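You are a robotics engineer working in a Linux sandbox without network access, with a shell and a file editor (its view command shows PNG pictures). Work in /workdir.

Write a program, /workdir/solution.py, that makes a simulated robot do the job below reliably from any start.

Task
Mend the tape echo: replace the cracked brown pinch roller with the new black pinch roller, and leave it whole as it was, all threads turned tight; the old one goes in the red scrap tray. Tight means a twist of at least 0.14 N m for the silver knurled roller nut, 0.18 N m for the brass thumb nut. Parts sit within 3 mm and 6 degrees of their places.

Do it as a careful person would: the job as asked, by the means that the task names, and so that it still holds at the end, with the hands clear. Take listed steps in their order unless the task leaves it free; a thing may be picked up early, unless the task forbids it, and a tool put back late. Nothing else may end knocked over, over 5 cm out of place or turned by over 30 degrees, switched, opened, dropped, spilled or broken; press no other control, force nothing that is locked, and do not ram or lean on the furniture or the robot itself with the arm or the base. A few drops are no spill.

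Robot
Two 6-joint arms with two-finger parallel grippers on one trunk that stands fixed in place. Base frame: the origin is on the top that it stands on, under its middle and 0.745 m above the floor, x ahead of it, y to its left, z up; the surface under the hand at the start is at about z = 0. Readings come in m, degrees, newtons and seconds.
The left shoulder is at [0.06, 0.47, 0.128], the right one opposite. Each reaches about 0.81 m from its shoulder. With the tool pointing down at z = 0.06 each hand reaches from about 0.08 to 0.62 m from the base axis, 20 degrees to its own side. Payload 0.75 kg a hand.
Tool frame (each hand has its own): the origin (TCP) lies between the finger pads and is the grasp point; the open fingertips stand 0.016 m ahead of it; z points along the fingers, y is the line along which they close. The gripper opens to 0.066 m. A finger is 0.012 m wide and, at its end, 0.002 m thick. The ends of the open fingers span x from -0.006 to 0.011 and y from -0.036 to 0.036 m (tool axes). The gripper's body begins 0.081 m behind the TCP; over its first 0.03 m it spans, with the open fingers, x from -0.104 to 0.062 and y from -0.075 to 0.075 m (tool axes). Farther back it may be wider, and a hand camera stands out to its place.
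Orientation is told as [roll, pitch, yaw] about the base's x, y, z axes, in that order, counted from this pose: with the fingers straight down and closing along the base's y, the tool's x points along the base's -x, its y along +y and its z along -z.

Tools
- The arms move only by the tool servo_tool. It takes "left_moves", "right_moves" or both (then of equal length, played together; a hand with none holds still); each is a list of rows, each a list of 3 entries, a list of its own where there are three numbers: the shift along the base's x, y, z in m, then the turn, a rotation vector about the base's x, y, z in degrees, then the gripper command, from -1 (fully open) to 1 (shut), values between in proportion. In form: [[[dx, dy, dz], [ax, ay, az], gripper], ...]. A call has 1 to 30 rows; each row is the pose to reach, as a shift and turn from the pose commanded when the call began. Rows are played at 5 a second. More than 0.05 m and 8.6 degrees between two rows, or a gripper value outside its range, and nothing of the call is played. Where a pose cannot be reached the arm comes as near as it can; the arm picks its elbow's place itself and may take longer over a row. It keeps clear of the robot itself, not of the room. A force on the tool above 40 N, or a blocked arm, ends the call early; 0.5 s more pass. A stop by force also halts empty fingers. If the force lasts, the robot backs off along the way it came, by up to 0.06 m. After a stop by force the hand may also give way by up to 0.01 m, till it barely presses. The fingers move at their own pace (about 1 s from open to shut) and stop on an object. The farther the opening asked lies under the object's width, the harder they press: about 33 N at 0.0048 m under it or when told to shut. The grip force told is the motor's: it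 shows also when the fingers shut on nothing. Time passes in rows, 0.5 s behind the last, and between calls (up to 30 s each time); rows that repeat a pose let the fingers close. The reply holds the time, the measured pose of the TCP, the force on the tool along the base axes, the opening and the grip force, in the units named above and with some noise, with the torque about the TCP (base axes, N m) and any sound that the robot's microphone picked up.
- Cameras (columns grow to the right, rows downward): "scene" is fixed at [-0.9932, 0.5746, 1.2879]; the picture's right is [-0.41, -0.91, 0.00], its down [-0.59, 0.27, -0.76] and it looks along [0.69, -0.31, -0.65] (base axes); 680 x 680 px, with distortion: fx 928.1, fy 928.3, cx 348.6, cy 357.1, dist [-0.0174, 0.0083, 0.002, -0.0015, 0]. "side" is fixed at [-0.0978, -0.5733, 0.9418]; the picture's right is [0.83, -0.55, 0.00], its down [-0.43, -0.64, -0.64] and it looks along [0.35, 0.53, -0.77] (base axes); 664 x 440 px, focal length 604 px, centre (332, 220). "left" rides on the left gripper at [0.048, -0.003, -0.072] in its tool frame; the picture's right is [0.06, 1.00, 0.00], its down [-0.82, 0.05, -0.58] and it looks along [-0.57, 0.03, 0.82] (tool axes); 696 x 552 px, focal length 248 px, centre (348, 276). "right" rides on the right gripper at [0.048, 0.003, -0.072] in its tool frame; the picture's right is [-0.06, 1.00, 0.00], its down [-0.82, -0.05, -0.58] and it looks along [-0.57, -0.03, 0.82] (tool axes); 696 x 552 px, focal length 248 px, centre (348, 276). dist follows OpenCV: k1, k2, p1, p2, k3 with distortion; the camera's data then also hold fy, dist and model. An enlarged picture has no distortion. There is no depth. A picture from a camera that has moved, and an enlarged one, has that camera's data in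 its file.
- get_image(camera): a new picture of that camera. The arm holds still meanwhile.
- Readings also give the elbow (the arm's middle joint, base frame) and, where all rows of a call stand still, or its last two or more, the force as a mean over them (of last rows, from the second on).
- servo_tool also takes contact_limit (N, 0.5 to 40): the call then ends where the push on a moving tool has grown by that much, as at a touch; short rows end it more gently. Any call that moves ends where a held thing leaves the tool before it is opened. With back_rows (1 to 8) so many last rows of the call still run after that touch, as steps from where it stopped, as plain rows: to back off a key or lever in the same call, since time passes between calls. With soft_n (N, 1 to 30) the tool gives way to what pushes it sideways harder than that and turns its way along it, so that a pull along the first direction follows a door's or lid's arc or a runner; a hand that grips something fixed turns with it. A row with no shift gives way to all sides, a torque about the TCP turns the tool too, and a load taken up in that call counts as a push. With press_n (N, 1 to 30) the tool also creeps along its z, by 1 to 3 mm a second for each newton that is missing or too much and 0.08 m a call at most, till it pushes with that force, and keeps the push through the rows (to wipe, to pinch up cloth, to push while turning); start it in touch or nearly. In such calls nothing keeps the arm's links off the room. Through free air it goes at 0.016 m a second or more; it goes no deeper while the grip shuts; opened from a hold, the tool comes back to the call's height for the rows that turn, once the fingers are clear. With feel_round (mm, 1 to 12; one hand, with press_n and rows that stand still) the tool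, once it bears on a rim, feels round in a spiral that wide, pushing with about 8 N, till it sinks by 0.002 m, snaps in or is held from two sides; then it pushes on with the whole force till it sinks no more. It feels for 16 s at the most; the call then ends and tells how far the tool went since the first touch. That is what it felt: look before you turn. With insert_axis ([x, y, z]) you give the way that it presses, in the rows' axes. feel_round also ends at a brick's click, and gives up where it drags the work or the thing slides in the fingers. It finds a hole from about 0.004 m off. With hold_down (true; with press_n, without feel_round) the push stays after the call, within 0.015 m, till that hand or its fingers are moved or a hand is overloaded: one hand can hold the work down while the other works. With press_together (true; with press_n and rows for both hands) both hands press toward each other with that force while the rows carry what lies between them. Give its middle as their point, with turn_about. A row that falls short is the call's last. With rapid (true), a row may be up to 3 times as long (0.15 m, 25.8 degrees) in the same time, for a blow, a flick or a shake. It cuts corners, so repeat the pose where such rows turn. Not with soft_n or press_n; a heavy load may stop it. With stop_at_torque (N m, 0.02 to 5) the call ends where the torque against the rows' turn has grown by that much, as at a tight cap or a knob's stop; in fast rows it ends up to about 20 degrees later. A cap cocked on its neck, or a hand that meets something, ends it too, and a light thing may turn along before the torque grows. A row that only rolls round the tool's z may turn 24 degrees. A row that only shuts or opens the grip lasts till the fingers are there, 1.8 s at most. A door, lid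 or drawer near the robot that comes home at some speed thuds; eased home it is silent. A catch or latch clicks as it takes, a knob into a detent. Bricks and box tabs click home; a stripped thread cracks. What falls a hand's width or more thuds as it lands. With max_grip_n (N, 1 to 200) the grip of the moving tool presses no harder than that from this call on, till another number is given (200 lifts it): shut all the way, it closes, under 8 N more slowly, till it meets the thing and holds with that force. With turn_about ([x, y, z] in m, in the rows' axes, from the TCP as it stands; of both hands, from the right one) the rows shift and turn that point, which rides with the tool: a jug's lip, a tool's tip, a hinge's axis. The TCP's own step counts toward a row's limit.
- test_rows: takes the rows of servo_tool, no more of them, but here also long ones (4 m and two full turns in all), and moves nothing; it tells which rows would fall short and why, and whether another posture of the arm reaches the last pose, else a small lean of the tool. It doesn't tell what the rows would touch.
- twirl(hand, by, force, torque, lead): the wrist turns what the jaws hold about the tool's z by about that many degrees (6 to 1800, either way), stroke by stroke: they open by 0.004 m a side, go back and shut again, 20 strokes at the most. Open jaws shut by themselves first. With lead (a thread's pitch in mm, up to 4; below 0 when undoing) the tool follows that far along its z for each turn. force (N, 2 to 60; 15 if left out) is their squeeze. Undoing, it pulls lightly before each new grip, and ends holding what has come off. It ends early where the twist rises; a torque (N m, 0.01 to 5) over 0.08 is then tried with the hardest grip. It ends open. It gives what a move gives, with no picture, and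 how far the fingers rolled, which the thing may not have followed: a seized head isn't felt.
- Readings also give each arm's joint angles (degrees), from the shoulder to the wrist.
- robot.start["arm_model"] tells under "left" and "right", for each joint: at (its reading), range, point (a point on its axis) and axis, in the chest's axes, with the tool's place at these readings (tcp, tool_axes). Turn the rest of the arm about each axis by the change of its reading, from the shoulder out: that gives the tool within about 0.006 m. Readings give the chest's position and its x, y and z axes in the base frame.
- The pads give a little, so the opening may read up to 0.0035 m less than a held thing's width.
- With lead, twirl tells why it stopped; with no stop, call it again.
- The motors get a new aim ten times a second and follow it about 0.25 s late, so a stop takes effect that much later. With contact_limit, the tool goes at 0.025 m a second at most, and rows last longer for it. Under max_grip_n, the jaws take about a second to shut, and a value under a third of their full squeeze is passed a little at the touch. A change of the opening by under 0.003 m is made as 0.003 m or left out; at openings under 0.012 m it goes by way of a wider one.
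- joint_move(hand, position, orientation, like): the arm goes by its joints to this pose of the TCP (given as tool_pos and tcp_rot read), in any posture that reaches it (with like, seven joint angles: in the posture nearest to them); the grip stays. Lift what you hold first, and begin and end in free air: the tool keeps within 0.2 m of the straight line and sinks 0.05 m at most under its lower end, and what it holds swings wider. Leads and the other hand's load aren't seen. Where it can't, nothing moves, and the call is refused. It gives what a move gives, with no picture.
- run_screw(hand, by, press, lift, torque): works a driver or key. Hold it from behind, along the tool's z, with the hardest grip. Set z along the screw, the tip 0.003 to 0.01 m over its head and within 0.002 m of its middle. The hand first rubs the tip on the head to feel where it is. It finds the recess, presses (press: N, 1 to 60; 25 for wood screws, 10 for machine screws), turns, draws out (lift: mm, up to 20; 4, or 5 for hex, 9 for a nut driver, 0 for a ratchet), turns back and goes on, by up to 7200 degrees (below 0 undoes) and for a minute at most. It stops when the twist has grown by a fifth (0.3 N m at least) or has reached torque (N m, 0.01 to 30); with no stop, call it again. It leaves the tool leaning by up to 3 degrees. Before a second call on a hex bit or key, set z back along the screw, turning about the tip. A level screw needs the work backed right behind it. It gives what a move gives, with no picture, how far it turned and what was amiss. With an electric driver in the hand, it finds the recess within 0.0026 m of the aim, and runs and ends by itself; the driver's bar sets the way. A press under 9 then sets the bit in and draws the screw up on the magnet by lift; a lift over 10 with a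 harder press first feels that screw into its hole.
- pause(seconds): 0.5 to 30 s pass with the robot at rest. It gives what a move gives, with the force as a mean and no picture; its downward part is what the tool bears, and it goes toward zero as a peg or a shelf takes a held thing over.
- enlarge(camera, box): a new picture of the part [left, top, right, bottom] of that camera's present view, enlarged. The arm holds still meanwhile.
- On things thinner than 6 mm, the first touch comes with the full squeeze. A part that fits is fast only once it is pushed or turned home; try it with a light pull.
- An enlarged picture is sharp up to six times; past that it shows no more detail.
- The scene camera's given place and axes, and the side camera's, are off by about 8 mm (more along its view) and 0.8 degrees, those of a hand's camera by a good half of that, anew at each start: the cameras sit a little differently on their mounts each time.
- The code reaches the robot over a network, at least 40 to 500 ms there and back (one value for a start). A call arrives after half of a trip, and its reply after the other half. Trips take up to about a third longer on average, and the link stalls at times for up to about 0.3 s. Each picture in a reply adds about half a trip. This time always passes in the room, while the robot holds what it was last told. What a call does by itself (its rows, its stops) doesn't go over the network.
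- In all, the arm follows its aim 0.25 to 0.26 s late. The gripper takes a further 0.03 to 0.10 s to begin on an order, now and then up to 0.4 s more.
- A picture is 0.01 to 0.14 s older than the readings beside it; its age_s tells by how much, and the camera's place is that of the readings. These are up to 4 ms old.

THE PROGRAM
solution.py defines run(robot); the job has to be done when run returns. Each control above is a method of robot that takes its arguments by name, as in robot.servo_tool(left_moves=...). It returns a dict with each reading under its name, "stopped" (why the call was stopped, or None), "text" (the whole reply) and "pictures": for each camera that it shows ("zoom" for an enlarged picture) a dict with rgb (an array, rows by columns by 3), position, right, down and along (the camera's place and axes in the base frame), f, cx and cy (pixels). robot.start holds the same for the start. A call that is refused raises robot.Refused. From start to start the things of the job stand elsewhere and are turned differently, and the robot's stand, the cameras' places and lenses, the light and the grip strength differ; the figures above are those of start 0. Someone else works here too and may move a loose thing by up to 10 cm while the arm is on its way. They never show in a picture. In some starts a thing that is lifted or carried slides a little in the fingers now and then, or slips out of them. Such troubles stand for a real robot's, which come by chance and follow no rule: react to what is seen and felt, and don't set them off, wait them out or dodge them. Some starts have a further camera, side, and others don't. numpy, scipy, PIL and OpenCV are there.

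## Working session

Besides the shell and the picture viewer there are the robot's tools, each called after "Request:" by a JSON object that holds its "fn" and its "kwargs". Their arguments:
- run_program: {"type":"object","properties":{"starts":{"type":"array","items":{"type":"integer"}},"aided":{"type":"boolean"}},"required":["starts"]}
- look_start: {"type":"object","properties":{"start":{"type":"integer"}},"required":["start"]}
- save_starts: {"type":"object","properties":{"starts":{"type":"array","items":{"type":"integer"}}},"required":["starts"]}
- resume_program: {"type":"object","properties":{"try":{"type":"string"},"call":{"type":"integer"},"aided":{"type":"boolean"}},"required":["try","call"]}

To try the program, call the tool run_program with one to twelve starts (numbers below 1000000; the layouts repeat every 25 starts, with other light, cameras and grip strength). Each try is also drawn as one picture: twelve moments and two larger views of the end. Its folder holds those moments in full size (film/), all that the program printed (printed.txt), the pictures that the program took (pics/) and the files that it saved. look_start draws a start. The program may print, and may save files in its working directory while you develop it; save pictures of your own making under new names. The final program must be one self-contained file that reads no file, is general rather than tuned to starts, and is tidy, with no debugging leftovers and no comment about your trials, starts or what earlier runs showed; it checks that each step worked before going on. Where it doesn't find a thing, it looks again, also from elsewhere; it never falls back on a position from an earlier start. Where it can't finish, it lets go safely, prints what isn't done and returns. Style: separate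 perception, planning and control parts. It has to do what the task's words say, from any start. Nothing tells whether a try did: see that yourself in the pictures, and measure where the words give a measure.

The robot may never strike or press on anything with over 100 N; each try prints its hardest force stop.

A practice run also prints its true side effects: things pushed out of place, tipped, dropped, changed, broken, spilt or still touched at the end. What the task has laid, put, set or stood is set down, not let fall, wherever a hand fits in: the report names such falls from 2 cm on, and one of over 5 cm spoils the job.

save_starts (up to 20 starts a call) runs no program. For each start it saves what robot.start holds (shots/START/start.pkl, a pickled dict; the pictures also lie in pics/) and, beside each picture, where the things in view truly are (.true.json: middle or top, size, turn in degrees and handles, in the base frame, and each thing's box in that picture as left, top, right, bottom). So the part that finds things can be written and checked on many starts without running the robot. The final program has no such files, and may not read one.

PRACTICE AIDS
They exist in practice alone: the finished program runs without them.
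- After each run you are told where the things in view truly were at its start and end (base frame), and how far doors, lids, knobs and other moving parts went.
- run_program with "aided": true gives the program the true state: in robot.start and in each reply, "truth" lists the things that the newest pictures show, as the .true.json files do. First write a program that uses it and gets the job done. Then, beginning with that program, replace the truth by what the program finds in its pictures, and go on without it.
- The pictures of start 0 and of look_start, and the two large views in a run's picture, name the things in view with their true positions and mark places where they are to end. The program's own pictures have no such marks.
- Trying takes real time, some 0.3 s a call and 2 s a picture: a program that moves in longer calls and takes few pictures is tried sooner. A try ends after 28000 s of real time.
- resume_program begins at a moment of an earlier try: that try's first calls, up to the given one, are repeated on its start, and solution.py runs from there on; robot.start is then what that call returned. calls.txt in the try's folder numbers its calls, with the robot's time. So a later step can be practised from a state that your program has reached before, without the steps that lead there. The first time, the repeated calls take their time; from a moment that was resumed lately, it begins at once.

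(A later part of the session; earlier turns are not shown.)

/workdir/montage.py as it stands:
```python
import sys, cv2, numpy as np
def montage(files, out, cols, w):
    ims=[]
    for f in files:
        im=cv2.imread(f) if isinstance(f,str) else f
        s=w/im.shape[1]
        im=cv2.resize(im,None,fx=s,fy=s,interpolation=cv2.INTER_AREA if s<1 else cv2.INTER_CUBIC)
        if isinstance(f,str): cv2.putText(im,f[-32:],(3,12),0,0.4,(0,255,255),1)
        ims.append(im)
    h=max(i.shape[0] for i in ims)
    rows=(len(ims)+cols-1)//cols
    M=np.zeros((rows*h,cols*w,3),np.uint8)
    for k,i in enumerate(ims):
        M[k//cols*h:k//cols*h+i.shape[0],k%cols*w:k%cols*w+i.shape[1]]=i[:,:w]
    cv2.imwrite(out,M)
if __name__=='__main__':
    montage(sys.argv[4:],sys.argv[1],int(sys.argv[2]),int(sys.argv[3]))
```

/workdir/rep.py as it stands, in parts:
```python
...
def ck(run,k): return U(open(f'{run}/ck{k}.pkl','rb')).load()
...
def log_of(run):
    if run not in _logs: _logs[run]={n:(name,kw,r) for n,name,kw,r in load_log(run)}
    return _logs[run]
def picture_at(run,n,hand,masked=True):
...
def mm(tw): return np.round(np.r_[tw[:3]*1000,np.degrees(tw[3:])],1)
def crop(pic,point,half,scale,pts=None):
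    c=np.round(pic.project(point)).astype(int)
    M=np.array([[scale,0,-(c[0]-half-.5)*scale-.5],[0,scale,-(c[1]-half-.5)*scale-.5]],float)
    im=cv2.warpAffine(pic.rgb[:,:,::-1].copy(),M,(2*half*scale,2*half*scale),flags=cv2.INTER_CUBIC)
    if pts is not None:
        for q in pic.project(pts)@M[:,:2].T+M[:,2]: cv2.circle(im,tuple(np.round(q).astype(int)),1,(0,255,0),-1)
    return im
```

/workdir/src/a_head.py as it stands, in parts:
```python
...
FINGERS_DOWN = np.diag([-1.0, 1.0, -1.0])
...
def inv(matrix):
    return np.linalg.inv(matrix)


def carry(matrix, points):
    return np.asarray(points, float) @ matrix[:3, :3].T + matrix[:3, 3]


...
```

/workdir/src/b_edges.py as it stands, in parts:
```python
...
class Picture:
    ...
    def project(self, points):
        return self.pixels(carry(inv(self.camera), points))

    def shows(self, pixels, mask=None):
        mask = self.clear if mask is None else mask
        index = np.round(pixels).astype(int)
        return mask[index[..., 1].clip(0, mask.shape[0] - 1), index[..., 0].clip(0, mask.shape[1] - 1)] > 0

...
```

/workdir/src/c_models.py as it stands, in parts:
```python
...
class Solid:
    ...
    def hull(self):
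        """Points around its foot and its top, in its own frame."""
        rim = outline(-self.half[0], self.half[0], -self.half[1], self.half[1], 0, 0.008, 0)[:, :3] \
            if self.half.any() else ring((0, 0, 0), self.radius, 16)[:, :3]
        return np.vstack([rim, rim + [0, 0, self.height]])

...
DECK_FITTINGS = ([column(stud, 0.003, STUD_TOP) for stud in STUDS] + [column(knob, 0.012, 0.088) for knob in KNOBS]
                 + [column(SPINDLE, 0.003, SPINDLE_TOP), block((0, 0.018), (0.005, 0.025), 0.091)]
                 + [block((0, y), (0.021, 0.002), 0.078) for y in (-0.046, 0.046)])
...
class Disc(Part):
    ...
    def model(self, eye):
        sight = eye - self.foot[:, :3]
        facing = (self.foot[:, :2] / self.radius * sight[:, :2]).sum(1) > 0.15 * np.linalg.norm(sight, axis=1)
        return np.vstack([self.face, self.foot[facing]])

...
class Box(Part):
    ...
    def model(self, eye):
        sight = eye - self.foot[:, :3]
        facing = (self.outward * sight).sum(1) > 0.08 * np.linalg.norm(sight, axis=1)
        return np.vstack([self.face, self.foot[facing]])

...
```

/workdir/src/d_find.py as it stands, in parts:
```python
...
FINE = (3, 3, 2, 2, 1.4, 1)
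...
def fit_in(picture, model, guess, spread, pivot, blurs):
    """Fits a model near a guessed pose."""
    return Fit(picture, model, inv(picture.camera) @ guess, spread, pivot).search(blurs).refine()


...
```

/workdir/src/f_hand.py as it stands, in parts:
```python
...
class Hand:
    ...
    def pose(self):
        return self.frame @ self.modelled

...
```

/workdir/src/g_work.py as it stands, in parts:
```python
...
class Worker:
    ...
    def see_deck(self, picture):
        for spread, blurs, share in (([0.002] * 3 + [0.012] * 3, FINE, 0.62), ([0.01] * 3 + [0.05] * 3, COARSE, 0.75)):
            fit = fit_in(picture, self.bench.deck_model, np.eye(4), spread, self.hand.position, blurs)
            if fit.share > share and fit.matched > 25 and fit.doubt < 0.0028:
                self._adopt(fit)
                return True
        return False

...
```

```bash
cd /workdir && awk '/===== 10/{f=1} />slip_on/{if(f) exit} f' runs/019_start6/trace.txt | cut -c1-140; grep -h "CHECKPOINT" runs/019_start6/trace.txt; cat > t39.py <<'EOF'
from rep import *
from montage import montage
run='runs/019_start6'
_,job=ck(run,10); h=job.right.hand; w=job.right; b=job.bench
L=log_of(run); N=[n for n in L if L[n][0]=='get_image' and 532<n<560]
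ims=[]; part=b.roller_nut
for n in N:
    pic=picture_at(run,n,h); w.see_deck(pic)
    T=part.pose if n<545 else h.pose@pose((.0003,.0003,.0181),FINGERS_DOWN)
    f=fit_in(pic,part.model,T,[.002,.002,.0001,.03,.03,1e-4],(0,0,part.height),FINE); T=f.place; print(n,mm(f.state),f.share)
    E=part.model(carry(inv(T),pic.camera[:3,3]))[:,:3]; P=carry(T,E); P=P[pic.shows(pic.project(P))]
    ims.append(crop(pic,T[:3,3]+[0,0,.005],50,4,P))
pic=picture_at(run,629,h); b.roller_nut.pose=None; w.see_deck(pic)
E=np.vstack([carry(s.pose,s.hull()) for s in DECK_FITTINGS[-2:]])
for y in (-.046,.046): ims.append(crop(pic,np.array([0,y,.074]),66,3,E))
montage(ims,'m.png',4,400)
EOF
python3 t39.py
```

```text
528 986s  ===== 10 fit the silver roller nut
528 986s  >reach_for silver roller nut
529 989s   travel 1 (41.0 28.4 138.0 y-7 l0.0) miss 0.7
530 989s   fit_in deck [-0.7 -0.3 0.5 -0.1 -0.2 0.0] m242 s0.91 d0.2
530 989s   fit_in silver roller nut [0.0 0.2 -1.4 2.5 0.6 -0.0] m69 s0.87 d0.6
530 989s   _note silver roller nut (41.1 28.6 70.0 y-7 l0.0)
532 993s   nudge [-0.3 -0.8 -0.8 -0.2 -0.1 0.3] r (41.4 29.4 103.8 y-8 l0.2) F[0, -1, -2] Mz-0.03 w37.4 g0
532 993s   settle 2 [-0.3 -0.8 -0.8 -0.2 -0.1 0.3]
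533 993s   fit_in deck [0.4 0.1 0.1 0.1 0.1 -0.1] m181 s0.96 d0.1
533 993s   fit_in silver roller nut [0.4 0.1 -1.8 2.0 2.7 0.0] m56 s0.68 d0.5
533 993s   _note silver roller nut (41.5 28.7 70.0 y-7 l0.0)
534 996s   nudge [1.0 -0.1 0.9 0.4 -0.4 0.1] r (40.6 28.9 101.1 y-7 l0.5) F[0, 0, 0] Mz-0.02 w37.4 g0
535 997s   nudge [0.7 -0.1 0.7 0.4 -0.4 0.1] r (40.9 28.8 101.3 y-7 l0.5) F[0, 2, 0] Mz0.03 w37.4 g0
536 999s   nudge [-0.6 0.6 0.7 0.5 0.0 0.2] r (42.1 28.2 101.3 y-8 l0.5) F[-1, 0, -1] Mz0.01 w37.4 g0
537 1000s   nudge [-0.3 0.1 0.6 0.4 -0.1 0.3] r (41.8 28.7 101.4 y-8 l0.4) F[1, 2, 0] Mz0.01 w37.4 g0
537 1000s   settle 4 [-0.3 0.1 0.6 0.4 -0.1 0.3]
539 1004s   advance 2 of 13.4 left -0.7 r (42.0 28.6 87.3 y-8 l0.4) F[2, 2, 0] Mz-0.02 w37.4 g0
540 1006s   nudge [-0.7 -0.8 0.7 0.2 -0.0 -0.2] r (42.2 29.5 87.3 y-7 l0.2) F[1, 1, 0] Mz0.02 w37.4 g0
541 1007s   nudge [0.3 0.5 0.6 0.5 -0.3 0.2] r (41.2 28.3 87.4 y-7 l0.5) F[-1, -2, -2] Mz0.00 w37.4 g0
542 1009s   nudge [-0.7 -0.2 0.3 0.3 -0.0 0.1] r (42.1 28.9 87.7 y-7 l0.3) F[0, 1, -1] Mz0.00 w37.4 g0
542 1009s   settle 3 [-0.7 -0.2 0.3 0.3 -0.0 0.1]
543 1010s  grip r (41.5 28.5 87.9 y-7 l0.5) F[-1, -2, 0] Mz-0.02 w23.4 g22
545 1013s  travel 2 (41.5 28.5 107.9 y-7 l0.5) miss 1.3
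546 1013s  fit_in silver roller nut [-0.8 -0.1 0.0 1.2 1.6 0.0] m43 s0.72 d0.2
546 1013s  fit_in silver roller nut [-1.3 -0.1 1.2 1.6 1.6 -0.0] m44 s0.72 d0.4
546 1013s  see_load held (1.4 0.2 16.7 y-0 l0.0)
546 1013s  fit_in deck [-0.0 -0.1 0.0 0.0 0.1 0.0] m180 s0.96 d0.2
454 879s  CHECKPOINT 9
528 986s  CHECKPOINT 10
630 1164s  CHECKPOINT 11
533 [-0.2  0.7 -0.   0.6  1.9 -0. ] 0.6097560975609756
546 [-0.5 -0.3  0.   1.3  1.4  0. ] 0.6333333333333333
550 [-0.4 -0.2  0.   1.   2.2  0. ] 0.7833333333333333
556 [-0.4 -0.2  0.   1.   2.1 -0. ] 0.7833333333333333
```

View /workdir/m.png

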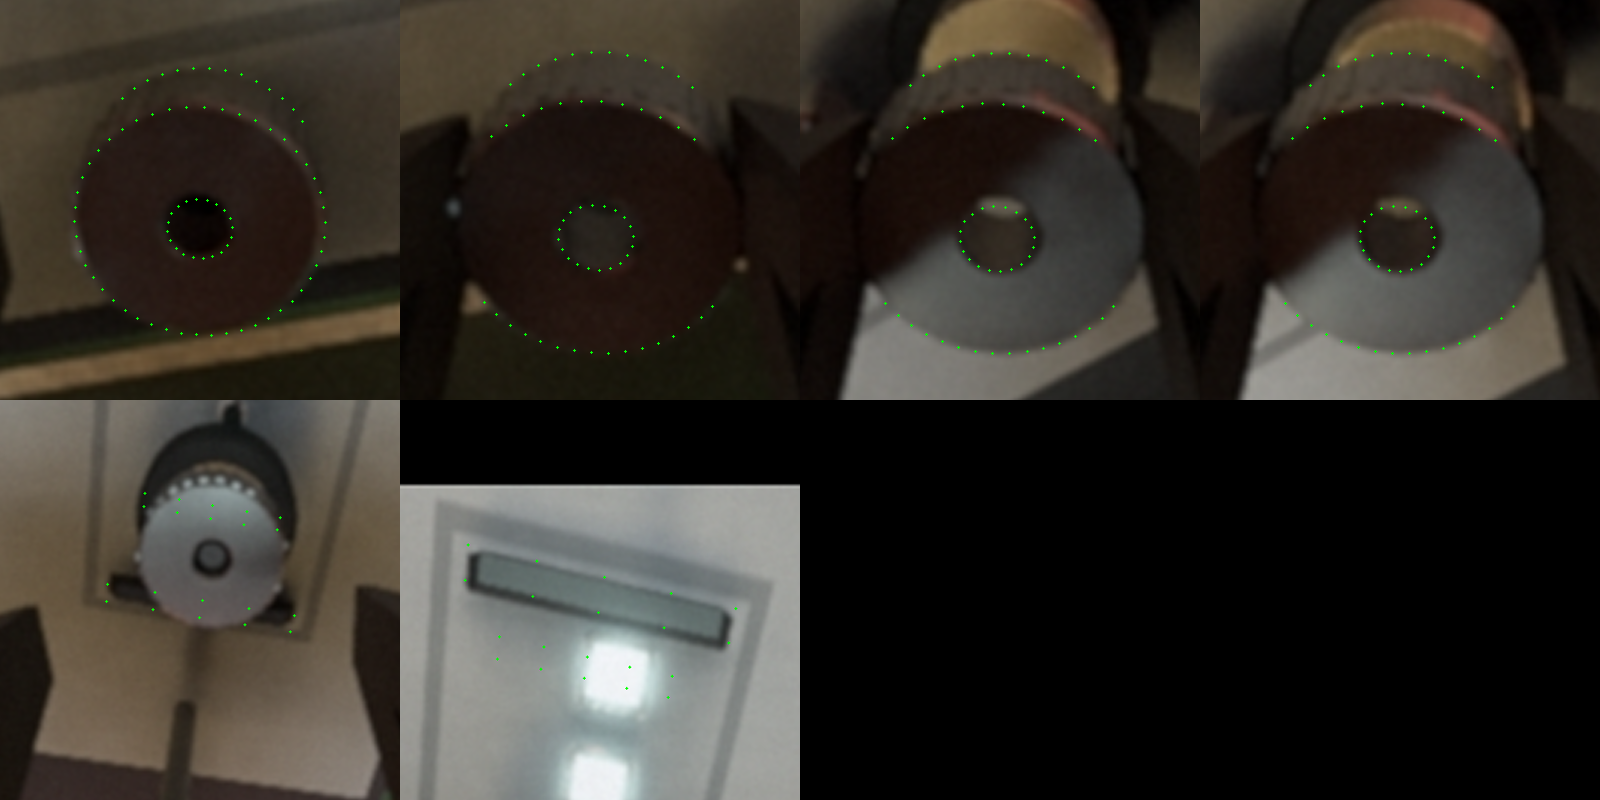

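```bash
cd /workdir && wc -l src/*.py && cat build.sh
```

```text
   95 src/a_head.py
  175 src/b_edges.py
  256 src/c_models.py
  103 src/d_find.py
   72 src/dev.py
  171 src/e_plan.py
  343 src/f_hand.py
  312 src/g_work.py
  104 src/h_job.py
    2 src/res.py
   29 src/x1.py
 1662 total
#!/bin/bash
cd /workdir/src; cat a_head.py b_edges.py c_models.py d_find.py e_plan.py f_hand.py g_work.py h_job.py "$@" > ../solution.py
```

```bash
cd /workdir && cat src/a_head.py src/b_edges.py src/c_models.py
```

```text
"""Mend the tape echo: swap its pinch roller and close it up again."""
from functools import partial

import cv2
import numpy as np
from scipy.optimize import least_squares
from scipy.spatial.transform import Rotation

# ======================================================================
# Geometry
# ======================================================================

FINGERS_DOWN = np.diag([-1.0, 1.0, -1.0])


def pose(position=(0, 0, 0), rotation=None):
    matrix = np.eye(4)
    matrix[:3, 3] = position
    if rotation is not None:
        matrix[:3, :3] = rotation
    return matrix


def turn(rotvec):
    return Rotation.from_rotvec(rotvec).as_matrix()


def rotvec(matrix):
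    return Rotation.from_matrix(matrix[:3, :3]).as_rotvec()


def flat_pose(position, yaw):
    return pose(position, turn([0, 0, yaw]))


def down_pose(position, yaw, pitch=0.0):
    """A tool pose with the fingers down; a pitch swings them back under the camera."""
    return pose(position, turn([0, 0, yaw]) @ turn([0, pitch, 0]) @ FINGERS_DOWN)


def yaw_of(matrix):
    return np.arctan2(-matrix[0, 1], matrix[1, 1])


def levelled(matrix):
    return flat_pose(matrix[:3, 3], yaw_of(matrix))


def lean_of(matrix):
    """The angle between a pose's z axis and the vertical line."""
    return np.arccos(min(1.0, abs(matrix[2, 2])))


def inv(matrix):
    return np.linalg.inv(matrix)


def carry(matrix, points):
    return np.asarray(points, float) @ matrix[:3, :3].T + matrix[:3, 3]


def twist(goal, now):
    """The shift and the rotation vector that take one pose to another."""
    return np.r_[goal[:3, 3] - now[:3, 3], rotvec(goal[:3, :3] @ now[:3, :3].T)]


def twisted(matrix, step):
    return pose(matrix[:3, 3] + step[:3], turn(step[3:]) @ matrix[:3, :3])


def raised(matrix, height):
    return pose(matrix[:3, 3] + [0, 0, height], matrix[:3, :3])


def backed(tool, distance):
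    """A tool pose drawn back along the fingers."""
    return tool @ pose((0, 0, -distance))


def at_height(matrix, height):
    return raised(matrix, height - matrix[2, 3])


def grid(xs, ys, step, z=0.0):
    x, y = np.meshgrid(*[np.arange(low, high + step / 2, step) for low, high in (xs, ys)], indexing="ij")
    return np.stack([x.ravel(), y.ravel(), np.full(x.size, z)], 1)


def norm(vector):
    return float(np.linalg.norm(vector))


def wrap(angle):
    return (angle + np.pi) % (2 * np.pi) - np.pi


# ======================================================================
# Perception: fitting edge models to pictures
# ======================================================================

def line(start, end, step=0.004, trim=0.003):
    """Samples along a straight edge, as rows of point and tangent."""
    start, end = np.array(start, float), np.array(end, float)
    length = norm(end - start)
    tangent = (end - start) / length
    along = np.linspace(trim, length - trim, max(2, int(length / step)))
    return np.hstack([start + along[:, None] * tangent, np.tile(tangent, (len(along), 1))])


def outline(x0, x1, y0, y1, z, step=0.004, trim=0.003):
    corners = [(x0, y0, z), (x1, y0, z), (x1, y1, z), (x0, y1, z)]
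    return np.vstack([line(corners[i - 1], corners[i], step, trim) for i in range(4)])


def ring(centre, radius, count=32):
    angle = np.arange(count) * 2 * np.pi / count
    radial = np.stack([np.cos(angle), np.sin(angle), 0 * angle], 1)
    return np.hstack([centre + radius * radial, np.cross([0, 0, 1.0], radial)])


class Picture:
    """A picture, its camera, and a mask of the pixels that show the room."""

    def __init__(self, data):
        self.rgb = np.asarray(data["rgb"])
        self.image = cv2.GaussianBlur(self.rgb.astype(np.float32), (0, 0), 0.7)
        self.f = float(data["f"])
        self.centre = np.array([data["cx"], data["cy"]]) - 0.5
        u, _, v = np.linalg.svd(np.array([data["right"], data["down"], data["along"]]).T)
        self.told = pose(data["position"], u @ v)
        self.camera = self.told
        self.clear = np.zeros(self.rgb.shape[:2], np.uint8)
        self.clear[4:-4, 4:-4] = 1

    def pixels(self, seen):
        """Pixels of points given in the camera's frame."""
        return seen[..., :2] / np.maximum(seen[..., 2:], 1e-3) * self.f + self.centre

    def project(self, points):
        return self.pixels(carry(inv(self.camera), points))

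    def shows(self, pixels, mask=None):
        mask = self.clear if mask is None else mask
        index = np.round(pixels).astype(int)
        return mask[index[..., 1].clip(0, mask.shape[0] - 1), index[..., 0].clip(0, mask.shape[1] - 1)] > 0

    def colour_at(self, points):
        pixels = self.project(points)
        colours = self.sample(self.image, pixels[None])[0]
        return np.median(colours[self.shows(pixels)] if self.shows(pixels).any() else colours, 0)

    def cover(self, points, margin=4):
        """Masks the convex hull of some points."""
        hull = cv2.convexHull(self.project(points).clip(-20000, 20000).astype(np.int32))
        cv2.fillConvexPoly(self.clear, hull, 0)
        cv2.polylines(self.clear, [hull], True, 0, 2 * margin)

    def sample(self, image, pixels):
        pixels = pixels.astype(np.float32)
        return cv2.remap(image, pixels[..., 0], pixels[..., 1], cv2.INTER_LINEAR)

    def edge_field(self, blur):
        """Edge strength by direction (doubled angle), evened out between strong and faint edges."""
        image = cv2.GaussianBlur(self.image, (0, 0), 0.7)
        gx, gy = cv2.Sobel(image, -1, 1, 0) / 8, cv2.Sobel(image, -1, 0, 1) / 8
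        xx, xy, yy = (gx * gx).sum(2), (gx * gy).sum(2), (gy * gy).sum(2)
        weight = self.clear / (xx + yy + 9)
        return cv2.GaussianBlur(np.dstack([(xx - yy) * weight, 2 * xy * weight]), (0, 0), blur) * blur

    def edges_near(self, pixels, normals, reach):
        """The offset along each normal to the best edge within reach, and that edge's contrast."""
        steps = np.arange(-reach - 1, reach + 1.01, 0.5)
        sideways = normals[:, ::-1] * [-1, 1]
        profile = sum(self.sample(self.image, (pixels + k * sideways)[:, None] + steps[:, None] * normals[:, None])
                      for k in (-1.2, 0, 1.2)) / 3
        slope = np.linalg.norm(profile[:, 2:] - profile[:, :-2], axis=2)
        before, here, after, steps = slope[:, :-2], slope[:, 1:-1], slope[:, 2:], steps[2:-2]
        merit = ((here > before) & (here >= after)) * np.sqrt(here) * np.exp(-0.5 * (steps / reach) ** 2)
        best = (np.arange(len(pixels)), merit.argmax(1))
        bend = np.minimum(before[best] - 2 * here[best] + after[best], -1e-6)
        fraction = np.clip(0.5 * (before[best] - after[best]) / bend, -1, 1)
        return steps[best[1]] + 0.5 * fraction, np.where(merit[best] > 0, here[best], 0)


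class Fit:
    """Fits a model's pose in the camera's frame to the edges of a picture.

    model(eye) gives the edge samples that can be seen from a point of the model's frame.
    spread is the uncertainty of the guess: shifts along and turns about the model's axes,
    the turns taken about the pivot.
    """

    def __init__(self, picture, model, guess, spread, pivot=(0, 0, 0)):
        self.picture, self.model, self.guess = picture, model, guess
        self.spread, self.pivot = np.array(spread, float), np.array(pivot, float)
        self.state = np.zeros(6)
        self.matched, self.share, self.covariance = 0, 0.0, np.diag(self.spread ** 2)

    @property
    def pose(self):
        rotation = turn(self.state[3:])
        return self.guess @ pose(self.pivot + self.state[:3] - rotation @ self.pivot, rotation)

    @property
    def place(self):
        """The model's pose in the frame in which the camera is given."""
        return self.picture.camera @ self.pose

    def _pixels(self, points, states):
        rotations = Rotation.from_rotvec(states[:, 3:]).as_matrix()
        moved = (points - self.pivot) @ rotations.transpose(0, 2, 1) + self.pivot + states[:, None, :3]
        return self.picture.pixels(carry(self.guess, moved))

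    def _samples(self):
        placed = self.pose
        edges = self.model(inv(placed)[:3, 3])
        seen = carry(placed, edges[:, :3])
        pixels = self.picture.pixels(seen)
        tangents = self.picture.pixels(carry(placed, edges[:, :3] + 1e-4 * edges[:, 3:])) - pixels
        tangents /= np.linalg.norm(tangents, axis=1)[:, None] + 1e-12
        keep = (seen[:, 2] > 0.02) & self.picture.shows(pixels)
        return edges[keep, :3], pixels[keep], tangents[keep, ::-1] * [1, -1]

    def search(self, blurs=(4, 4, 3, 3, 2, 2, 1.4, 1.4, 1, 1), crowd=600):
        """Looks for the best pose all over the spread, by evolving a crowd of poses."""
        points, _, normals = self._samples()
        if len(points) < 8:
            return self
        facing = np.stack([normals[:, 0] ** 2 - normals[:, 1] ** 2, 2 * normals[:, 0] * normals[:, 1]], 1)
        random = np.random.default_rng(0)
        states = random.normal(size=(4 * crowd, 6)) * self.spread
        fields = {blur: self.picture.edge_field(blur) for blur in set(blurs)}
        for blur in blurs:
            merit = (self.picture.sample(fields[blur], self._pixels(points, states)) * facing).sum(2)
            merit = merit.clip(0).mean(1) - 0.003 * ((states / self.spread) ** 2).sum(1)
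            best = states[np.argsort(-merit)[:crowd // 8]]
            a, b, c = best[random.integers(len(best), size=(3, crowd))]
            states = np.vstack([best, a + 0.5 * (b - c) + 0.02 * self.spread * random.normal(size=(crowd, 6))])
        self.state = best[0]
        return self

    def refine(self, reaches=(4, 3, 2)):
        """Snaps the model onto the nearest edges and counts the samples that found one."""
        prior = np.diag(self.spread ** -2.0)
        for reach in reaches:
            points, pixels, normals = self._samples()
            expected = len(points)
            if expected < 8:
                self.matched, self.share = 0, 0.0
                return self
            offsets, contrast = self.picture.edges_near(pixels, normals, reach)
            keep = contrast > 2.5
            points, normals, found = points[keep], normals[keep], (pixels + offsets[:, None] * normals)[keep]
            for step in range(6):
                probes = self.state + np.vstack([np.zeros(6), 1e-6 * np.eye(6)])
                misses = ((self._pixels(points, probes) - found) * normals).sum(2)
                miss, slope = misses[0], (misses[1:] - misses[0]).T / 1e-6
                weight = (1 + (miss / max(0.7, 0.6 * reach * 0.7 ** step)) ** 2) ** -2 * 2
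                information = slope.T @ (slope * weight[:, None]) + prior
                self.state = self.state - np.linalg.solve(information, slope.T @ (weight * miss) + prior @ self.state)
        self.matched = int((abs(miss) < 1.0).sum())
        self.share = self.matched / expected
        self.covariance = inv(information)
        return self

    @property
    def doubt(self):
        """How uncertain the pivot's place is after the fit."""
        return float(np.sqrt(np.trace(self.covariance[:3, :3])))


# ======================================================================
# Perception: the shapes of the gripper, the deck and the parts
#
# Poses are given in the deck's frame, which lies on the table under the
# middle of the lid, with x pointing away from the knobs.
# ======================================================================

FINGERTIP = 0.016
FULL_OPENING = 0.066
DECK = (-0.1094, 0.061, -0.1357, 0.1357)
DECK_TOP = 0.070
STUDS, STUD_TOP = ((0.0, 0.076), (0.0, -0.076)), 0.137
SPINDLE, SPINDLE_TOP = (0.0, -0.0242), 0.107
KNOBS = ((-0.082, -0.005), (-0.082, 0.045), (-0.082, 0.095))


def finger_edges(eye):
    """The silhouette of the open fingers as their hand's camera sees it, in the tool's frame."""
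    one = np.vstack([line((0.0091, 0.00015, 0.0159), (-0.0007, 0.00015, 0.0159), 0.0011, 0.002),
                     line((-0.0007, 0.00015, 0.0159), (-0.0136, 0.0037, -0.020), 0.0018, 0.002),
                     line((0.0091, 0.0024, 0.0159), (0.0148, 0.0141, -0.012), 0.0015, 0.002)])
    one[:, 1] += FULL_OPENING / 2
    return np.vstack([one, one * [1, -1, 1, 1, -1, 1]])


BLADE_TIP = np.array([(0.0091, 0, 0.016), (0.0091, 0.0024, 0.016), (-0.0007, 0, 0.016), (-0.0007, 0.0024, 0.016)])
BLADE_ROOT = np.array([(0.0195, 0.001, -0.035), (0.0195, 0.024, -0.035),
                       (-0.0215, 0.0045, -0.042), (-0.0215, 0.03, -0.042)])


def finger_hulls(opening):
    """Convex bodies in the tool's frame that hide what the fingers and their carriages hide."""
    carriage = np.array([(x, y, z) for x, z in ((0.022, -0.036), (0.024, -0.056), (-0.06, -0.05), (-0.06, -0.075))
                         for y in (0.002, 0.12)])
    return [(body + [0, opening / 2, 0]) * [1, side, 1]
            for body in (np.vstack([BLADE_TIP, BLADE_ROOT]), carriage) for side in (1, -1)]


def gripper_points(opening):
    """Points on those sides of the gripper that could meet something, in the tool's frame."""
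    finger = np.vstack([np.linspace(BLADE_TIP, BLADE_ROOT, 12).reshape(-1, 3),
                        grid((-0.025, 0.022), (0.005, 0.04), 0.012, -0.045)]) + [0, opening / 2, 0]
    return np.vstack([finger, finger * [1, -1, 1], grid((0.04, 0.068), (-0.024, 0.024), 0.012, -0.058),
                      outline(-0.104, 0.062, -0.075, 0.075, -0.081, 0.02, 0)[:, :3]])


class Solid:
    """An upright prism with rounded corners that stands on the origin of its pose."""

    def __init__(self, place, half, height, radius=0.0):
        self.pose, self.half, self.height, self.radius = place, np.array(half, float), height, radius

    @property
    def position(self):
        return self.pose[:3, 3]

    @property
    def extent(self):
        return self.half + self.radius

    @property
    def top(self):
        return carry(self.pose, self.hull())[:, 2].max()

    def hull(self):
        """Points around its foot and its top, in its own frame."""
        rim = outline(-self.half[0], self.half[0], -self.half[1], self.half[1], 0, 0.008, 0)[:, :3] \
            if self.half.any() else ring((0, 0, 0), self.radius, 16)[:, :3]
        return np.vstack([rim, rim + [0, 0, self.height]])

    def gaps(self, points):
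        """How far points lie beside it, and how far above or below it."""
        local = carry(inv(self.pose), points)
        return (np.linalg.norm(np.maximum(abs(local[..., :2]) - self.half, 0), axis=-1) - self.radius,
                abs(local[..., 2] - self.height / 2) - self.height / 2)

    def hides(self, points, eye):
        """Which points have it between them and the eye."""
        points, eye = carry(inv(self.pose), points), carry(inv(self.pose), eye)
        ray = np.where(abs(eye - points) < 1e-9, 1e-9, eye - points)
        a = (np.r_[0.0005 - self.extent, 0] - points) / ray
        b = (np.r_[self.extent, self.height] - 0.0005 - points) / ray
        enter, leave = np.minimum(a, b).max(1), np.maximum(a, b).min(1)
        return (enter < leave) & (leave > 0.004) & (enter < 1)


def column(place, radius, height):
    return Solid(pose((*place, 0)), (0, 0), height, radius)


def block(place, half, height):
    return Solid(pose((*place, 0)), half, height)


def rectangle(half_x, half_y, z, step=0.004):
    return outline(-half_x, half_x, -half_y, half_y, z, step)


DECK_BODY = block((np.mean(DECK[:2]), 0), (np.ptp(DECK[:2]) / 2, DECK[3]), DECK_TOP)
DECK_FITTINGS = ([column(stud, 0.003, STUD_TOP) for stud in STUDS] + [column(knob, 0.012, 0.088) for knob in KNOBS]
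                 + [column(SPINDLE, 0.003, SPINDLE_TOP), block((0, 0.018), (0.005, 0.025), 0.091)]
                 + [block((0, y), (0.021, 0.002), 0.078) for y in (-0.046, 0.046)])
DECK_RIM = outline(*DECK, DECK_TOP - 0.0025)
DECK_PLATE = np.vstack([rectangle(0.0528, 0.0962, DECK_TOP), rectangle(0.0273, 0.0534, DECK_TOP)])
DECK_WELL = rectangle(0.0244, 0.0507, DECK_TOP)


class Part(Solid):
    """A thing to be found. Its pose is where it was last seen, home is where it belongs."""

    def __init__(self, name, home, half, height, radius=0.0):
        super().__init__(None if home is None else pose(home), half, height, radius)
        self.name, self.home = name, self.pose
        self.last_pose = None

    def forget(self):
        """It is no longer where it was seen."""
        if self.pose is not None:
            self.last_pose, self.pose = self.pose, None

    @property
    def at_home(self):
        if self.home is None or self.pose is None:
            return False
        miss = self.position - self.home[:3, 3]
        return norm(miss[:2]) < 0.003 and abs(miss[2]) < 0.003 and lean_of(self.pose) < np.radians(6)

    def solids(self):
        return [self]

    def has_colour(self, colour):
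        return True


class Disc(Part):
    """A nut, the spacer or a roller. Its frame lies in the middle of its lower face."""

    BORE = 0.00325

    def __init__(self, name, home, radius, height, hub=None, bevel=0.0):
        super().__init__(name, home, (0, 0), height, radius)
        self.width, self.grip_depth = 2 * radius - 0.0017, height - 0.002
        self.face = np.vstack([ring((0, 0, height - bevel), radius, 48)]
                              + [ring((0, 0, height), r, 20) for r in (self.BORE, hub) if r])
        self.foot = ring((0, 0, bevel), radius, 48)

    def model(self, eye):
        sight = eye - self.foot[:, :3]
        facing = (self.foot[:, :2] / self.radius * sight[:, :2]).sum(1) > 0.15 * np.linalg.norm(sight, axis=1)
        return np.vstack([self.face, self.foot[facing]])

    def rests(self):
        """The ways it may lie: flat, or leaning on something."""
        return [np.eye(4)] + [pose((0, 0, 0.003), turn([0.55 * np.cos(a), 0.55 * np.sin(a), 0]))
                              for a in np.radians(np.arange(0, 360, 45))]


class Box(Part):
    """A part with square corners. Its frame lies in the middle of its lower side."""

    def __init__(self, name, home, half, height):
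        super().__init__(name, home, half, height)
        self.width, self.grip_depth = 2 * half[0] - 0.001, 0.02
        self.face = rectangle(*half, height)
        self.foot = rectangle(*half, 0)
        self.outward = np.cross(self.foot[:, 3:], [0, 0, 1.0])

    def model(self, eye):
        sight = eye - self.foot[:, :3]
        facing = (self.outward * sight).sum(1) > 0.08 * np.linalg.norm(sight, axis=1)
        return np.vstack([self.face, self.foot[facing]])

    def rests(self):
        return [flat_pose((0, 0, 0), yaw) for yaw in np.radians(np.arange(-90, 90, 10))]


class Lid(Box):
    """A box with a handle on top and two holes for the studs."""

    HANDLE, HANDLE_HEIGHT = (0.0065, 0.028), 0.022

    def __init__(self, name, home, half, height):
        super().__init__(name, home, half, height)
        self.width, self.grip_depth = 2 * self.HANDLE[1], 0.02
        self.face = np.vstack([self.face] + [ring((*stud, height), 0.004, 10) for stud in STUDS])
        self.handle = Solid(pose((0, 0, height)), self.HANDLE, self.HANDLE_HEIGHT)

    def model(self, eye):
        edges = super().model(eye)
        return edges[~self.handle.hides(edges[:, :3], eye)]

    def solids(self):
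        return [self, Solid(self.pose @ self.handle.pose, self.HANDLE, self.HANDLE_HEIGHT)]


class Tray(Box):
    """A red box that is open at the top."""

    FLOOR = 0.004

    def solids(self):
        x, y = self.half - 0.002
        walls = [((side * x, 0), (0.002, y)) for side in (1, -1)] + [((0, side * y), (x, 0.002)) for side in (1, -1)]
        return [Solid(self.pose @ pose((*place, 0)), half, self.height) for place, half in walls]

    def has_colour(self, colour):
        red, green, blue = colour
        return red > 1.3 * green and red - green > 2.5 * (green - blue)


class Bench:
    """The deck and the parts, as they were last seen."""

    def __init__(self):
        self.thumb_nuts = [Disc(f"{side} brass thumb nut", (*stud, 0.125), 0.014, 0.011)
                           for side, stud in zip(("left", "right"), STUDS)]
        self.lid = Lid("lid", (0, 0, DECK_TOP), (0.0502, 0.0938), 0.055)
        self.cover = Box("head cover", (0, 0, DECK_TOP), (0.024, 0.0502), 0.046)
        self.roller_nut = Disc("silver roller nut", (*SPINDLE, 0.098), 0.0125, 0.011)
        self.spacer = Disc("spacer", (*SPINDLE, 0.088), 0.0111, 0.010)
        self.old_roller = Disc("old roller", (*SPINDLE, 0.074), 0.016, 0.014, hub=0.0075, bevel=0.0005)
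        self.new_roller = Disc("new roller", (*SPINDLE, 0.074), 0.016, 0.014, hub=0.0075, bevel=0.0013)
        self.new_roller.pose = None
        self.tray = Tray("scrap tray", None, (0.05, 0.06), 0.03)
        self.parts = [*self.thumb_nuts, self.lid, self.cover, self.roller_nut, self.spacer,
                      self.old_roller, self.new_roller, self.tray]
        self.nuts = [*self.thumb_nuts, self.roller_nut]
        self.table = None

    def solids(self, without=None):
        standing = [part for part in self.parts if part.pose is not None and part is not without]
        return [DECK_BODY] + DECK_FITTINGS + [solid for part in standing for solid in part.solids()]

    def support(self, places, without=None):
        """The height of the broad surface under each place."""
        height = np.zeros(len(places))
        for solid in self.solids(without):
            if solid.extent.min() > 0.02:
                height = np.where(solid.gaps(places)[0] <= 0, np.maximum(height, solid.top), height)
        return height

    def deck_model(self, eye):
        """The edges of the deck, and of what is fastened on it, that an eye can see."""
        if self.lid.at_home:
            edges = [DECK_RIM, rectangle(*self.lid.half, DECK_TOP + self.lid.height)]
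        elif self.cover.at_home:
            edges = [DECK_RIM, DECK_PLATE, rectangle(*self.cover.half, DECK_TOP + self.cover.height)]
        else:
            edges = [DECK_RIM, DECK_PLATE, DECK_WELL]
        edges = np.vstack(edges)
        for part in self.parts:
            if part.pose is not None:
                for solid in part.solids():
                    edges = edges[~solid.hides(edges[:, :3], eye)]
        return edges
```

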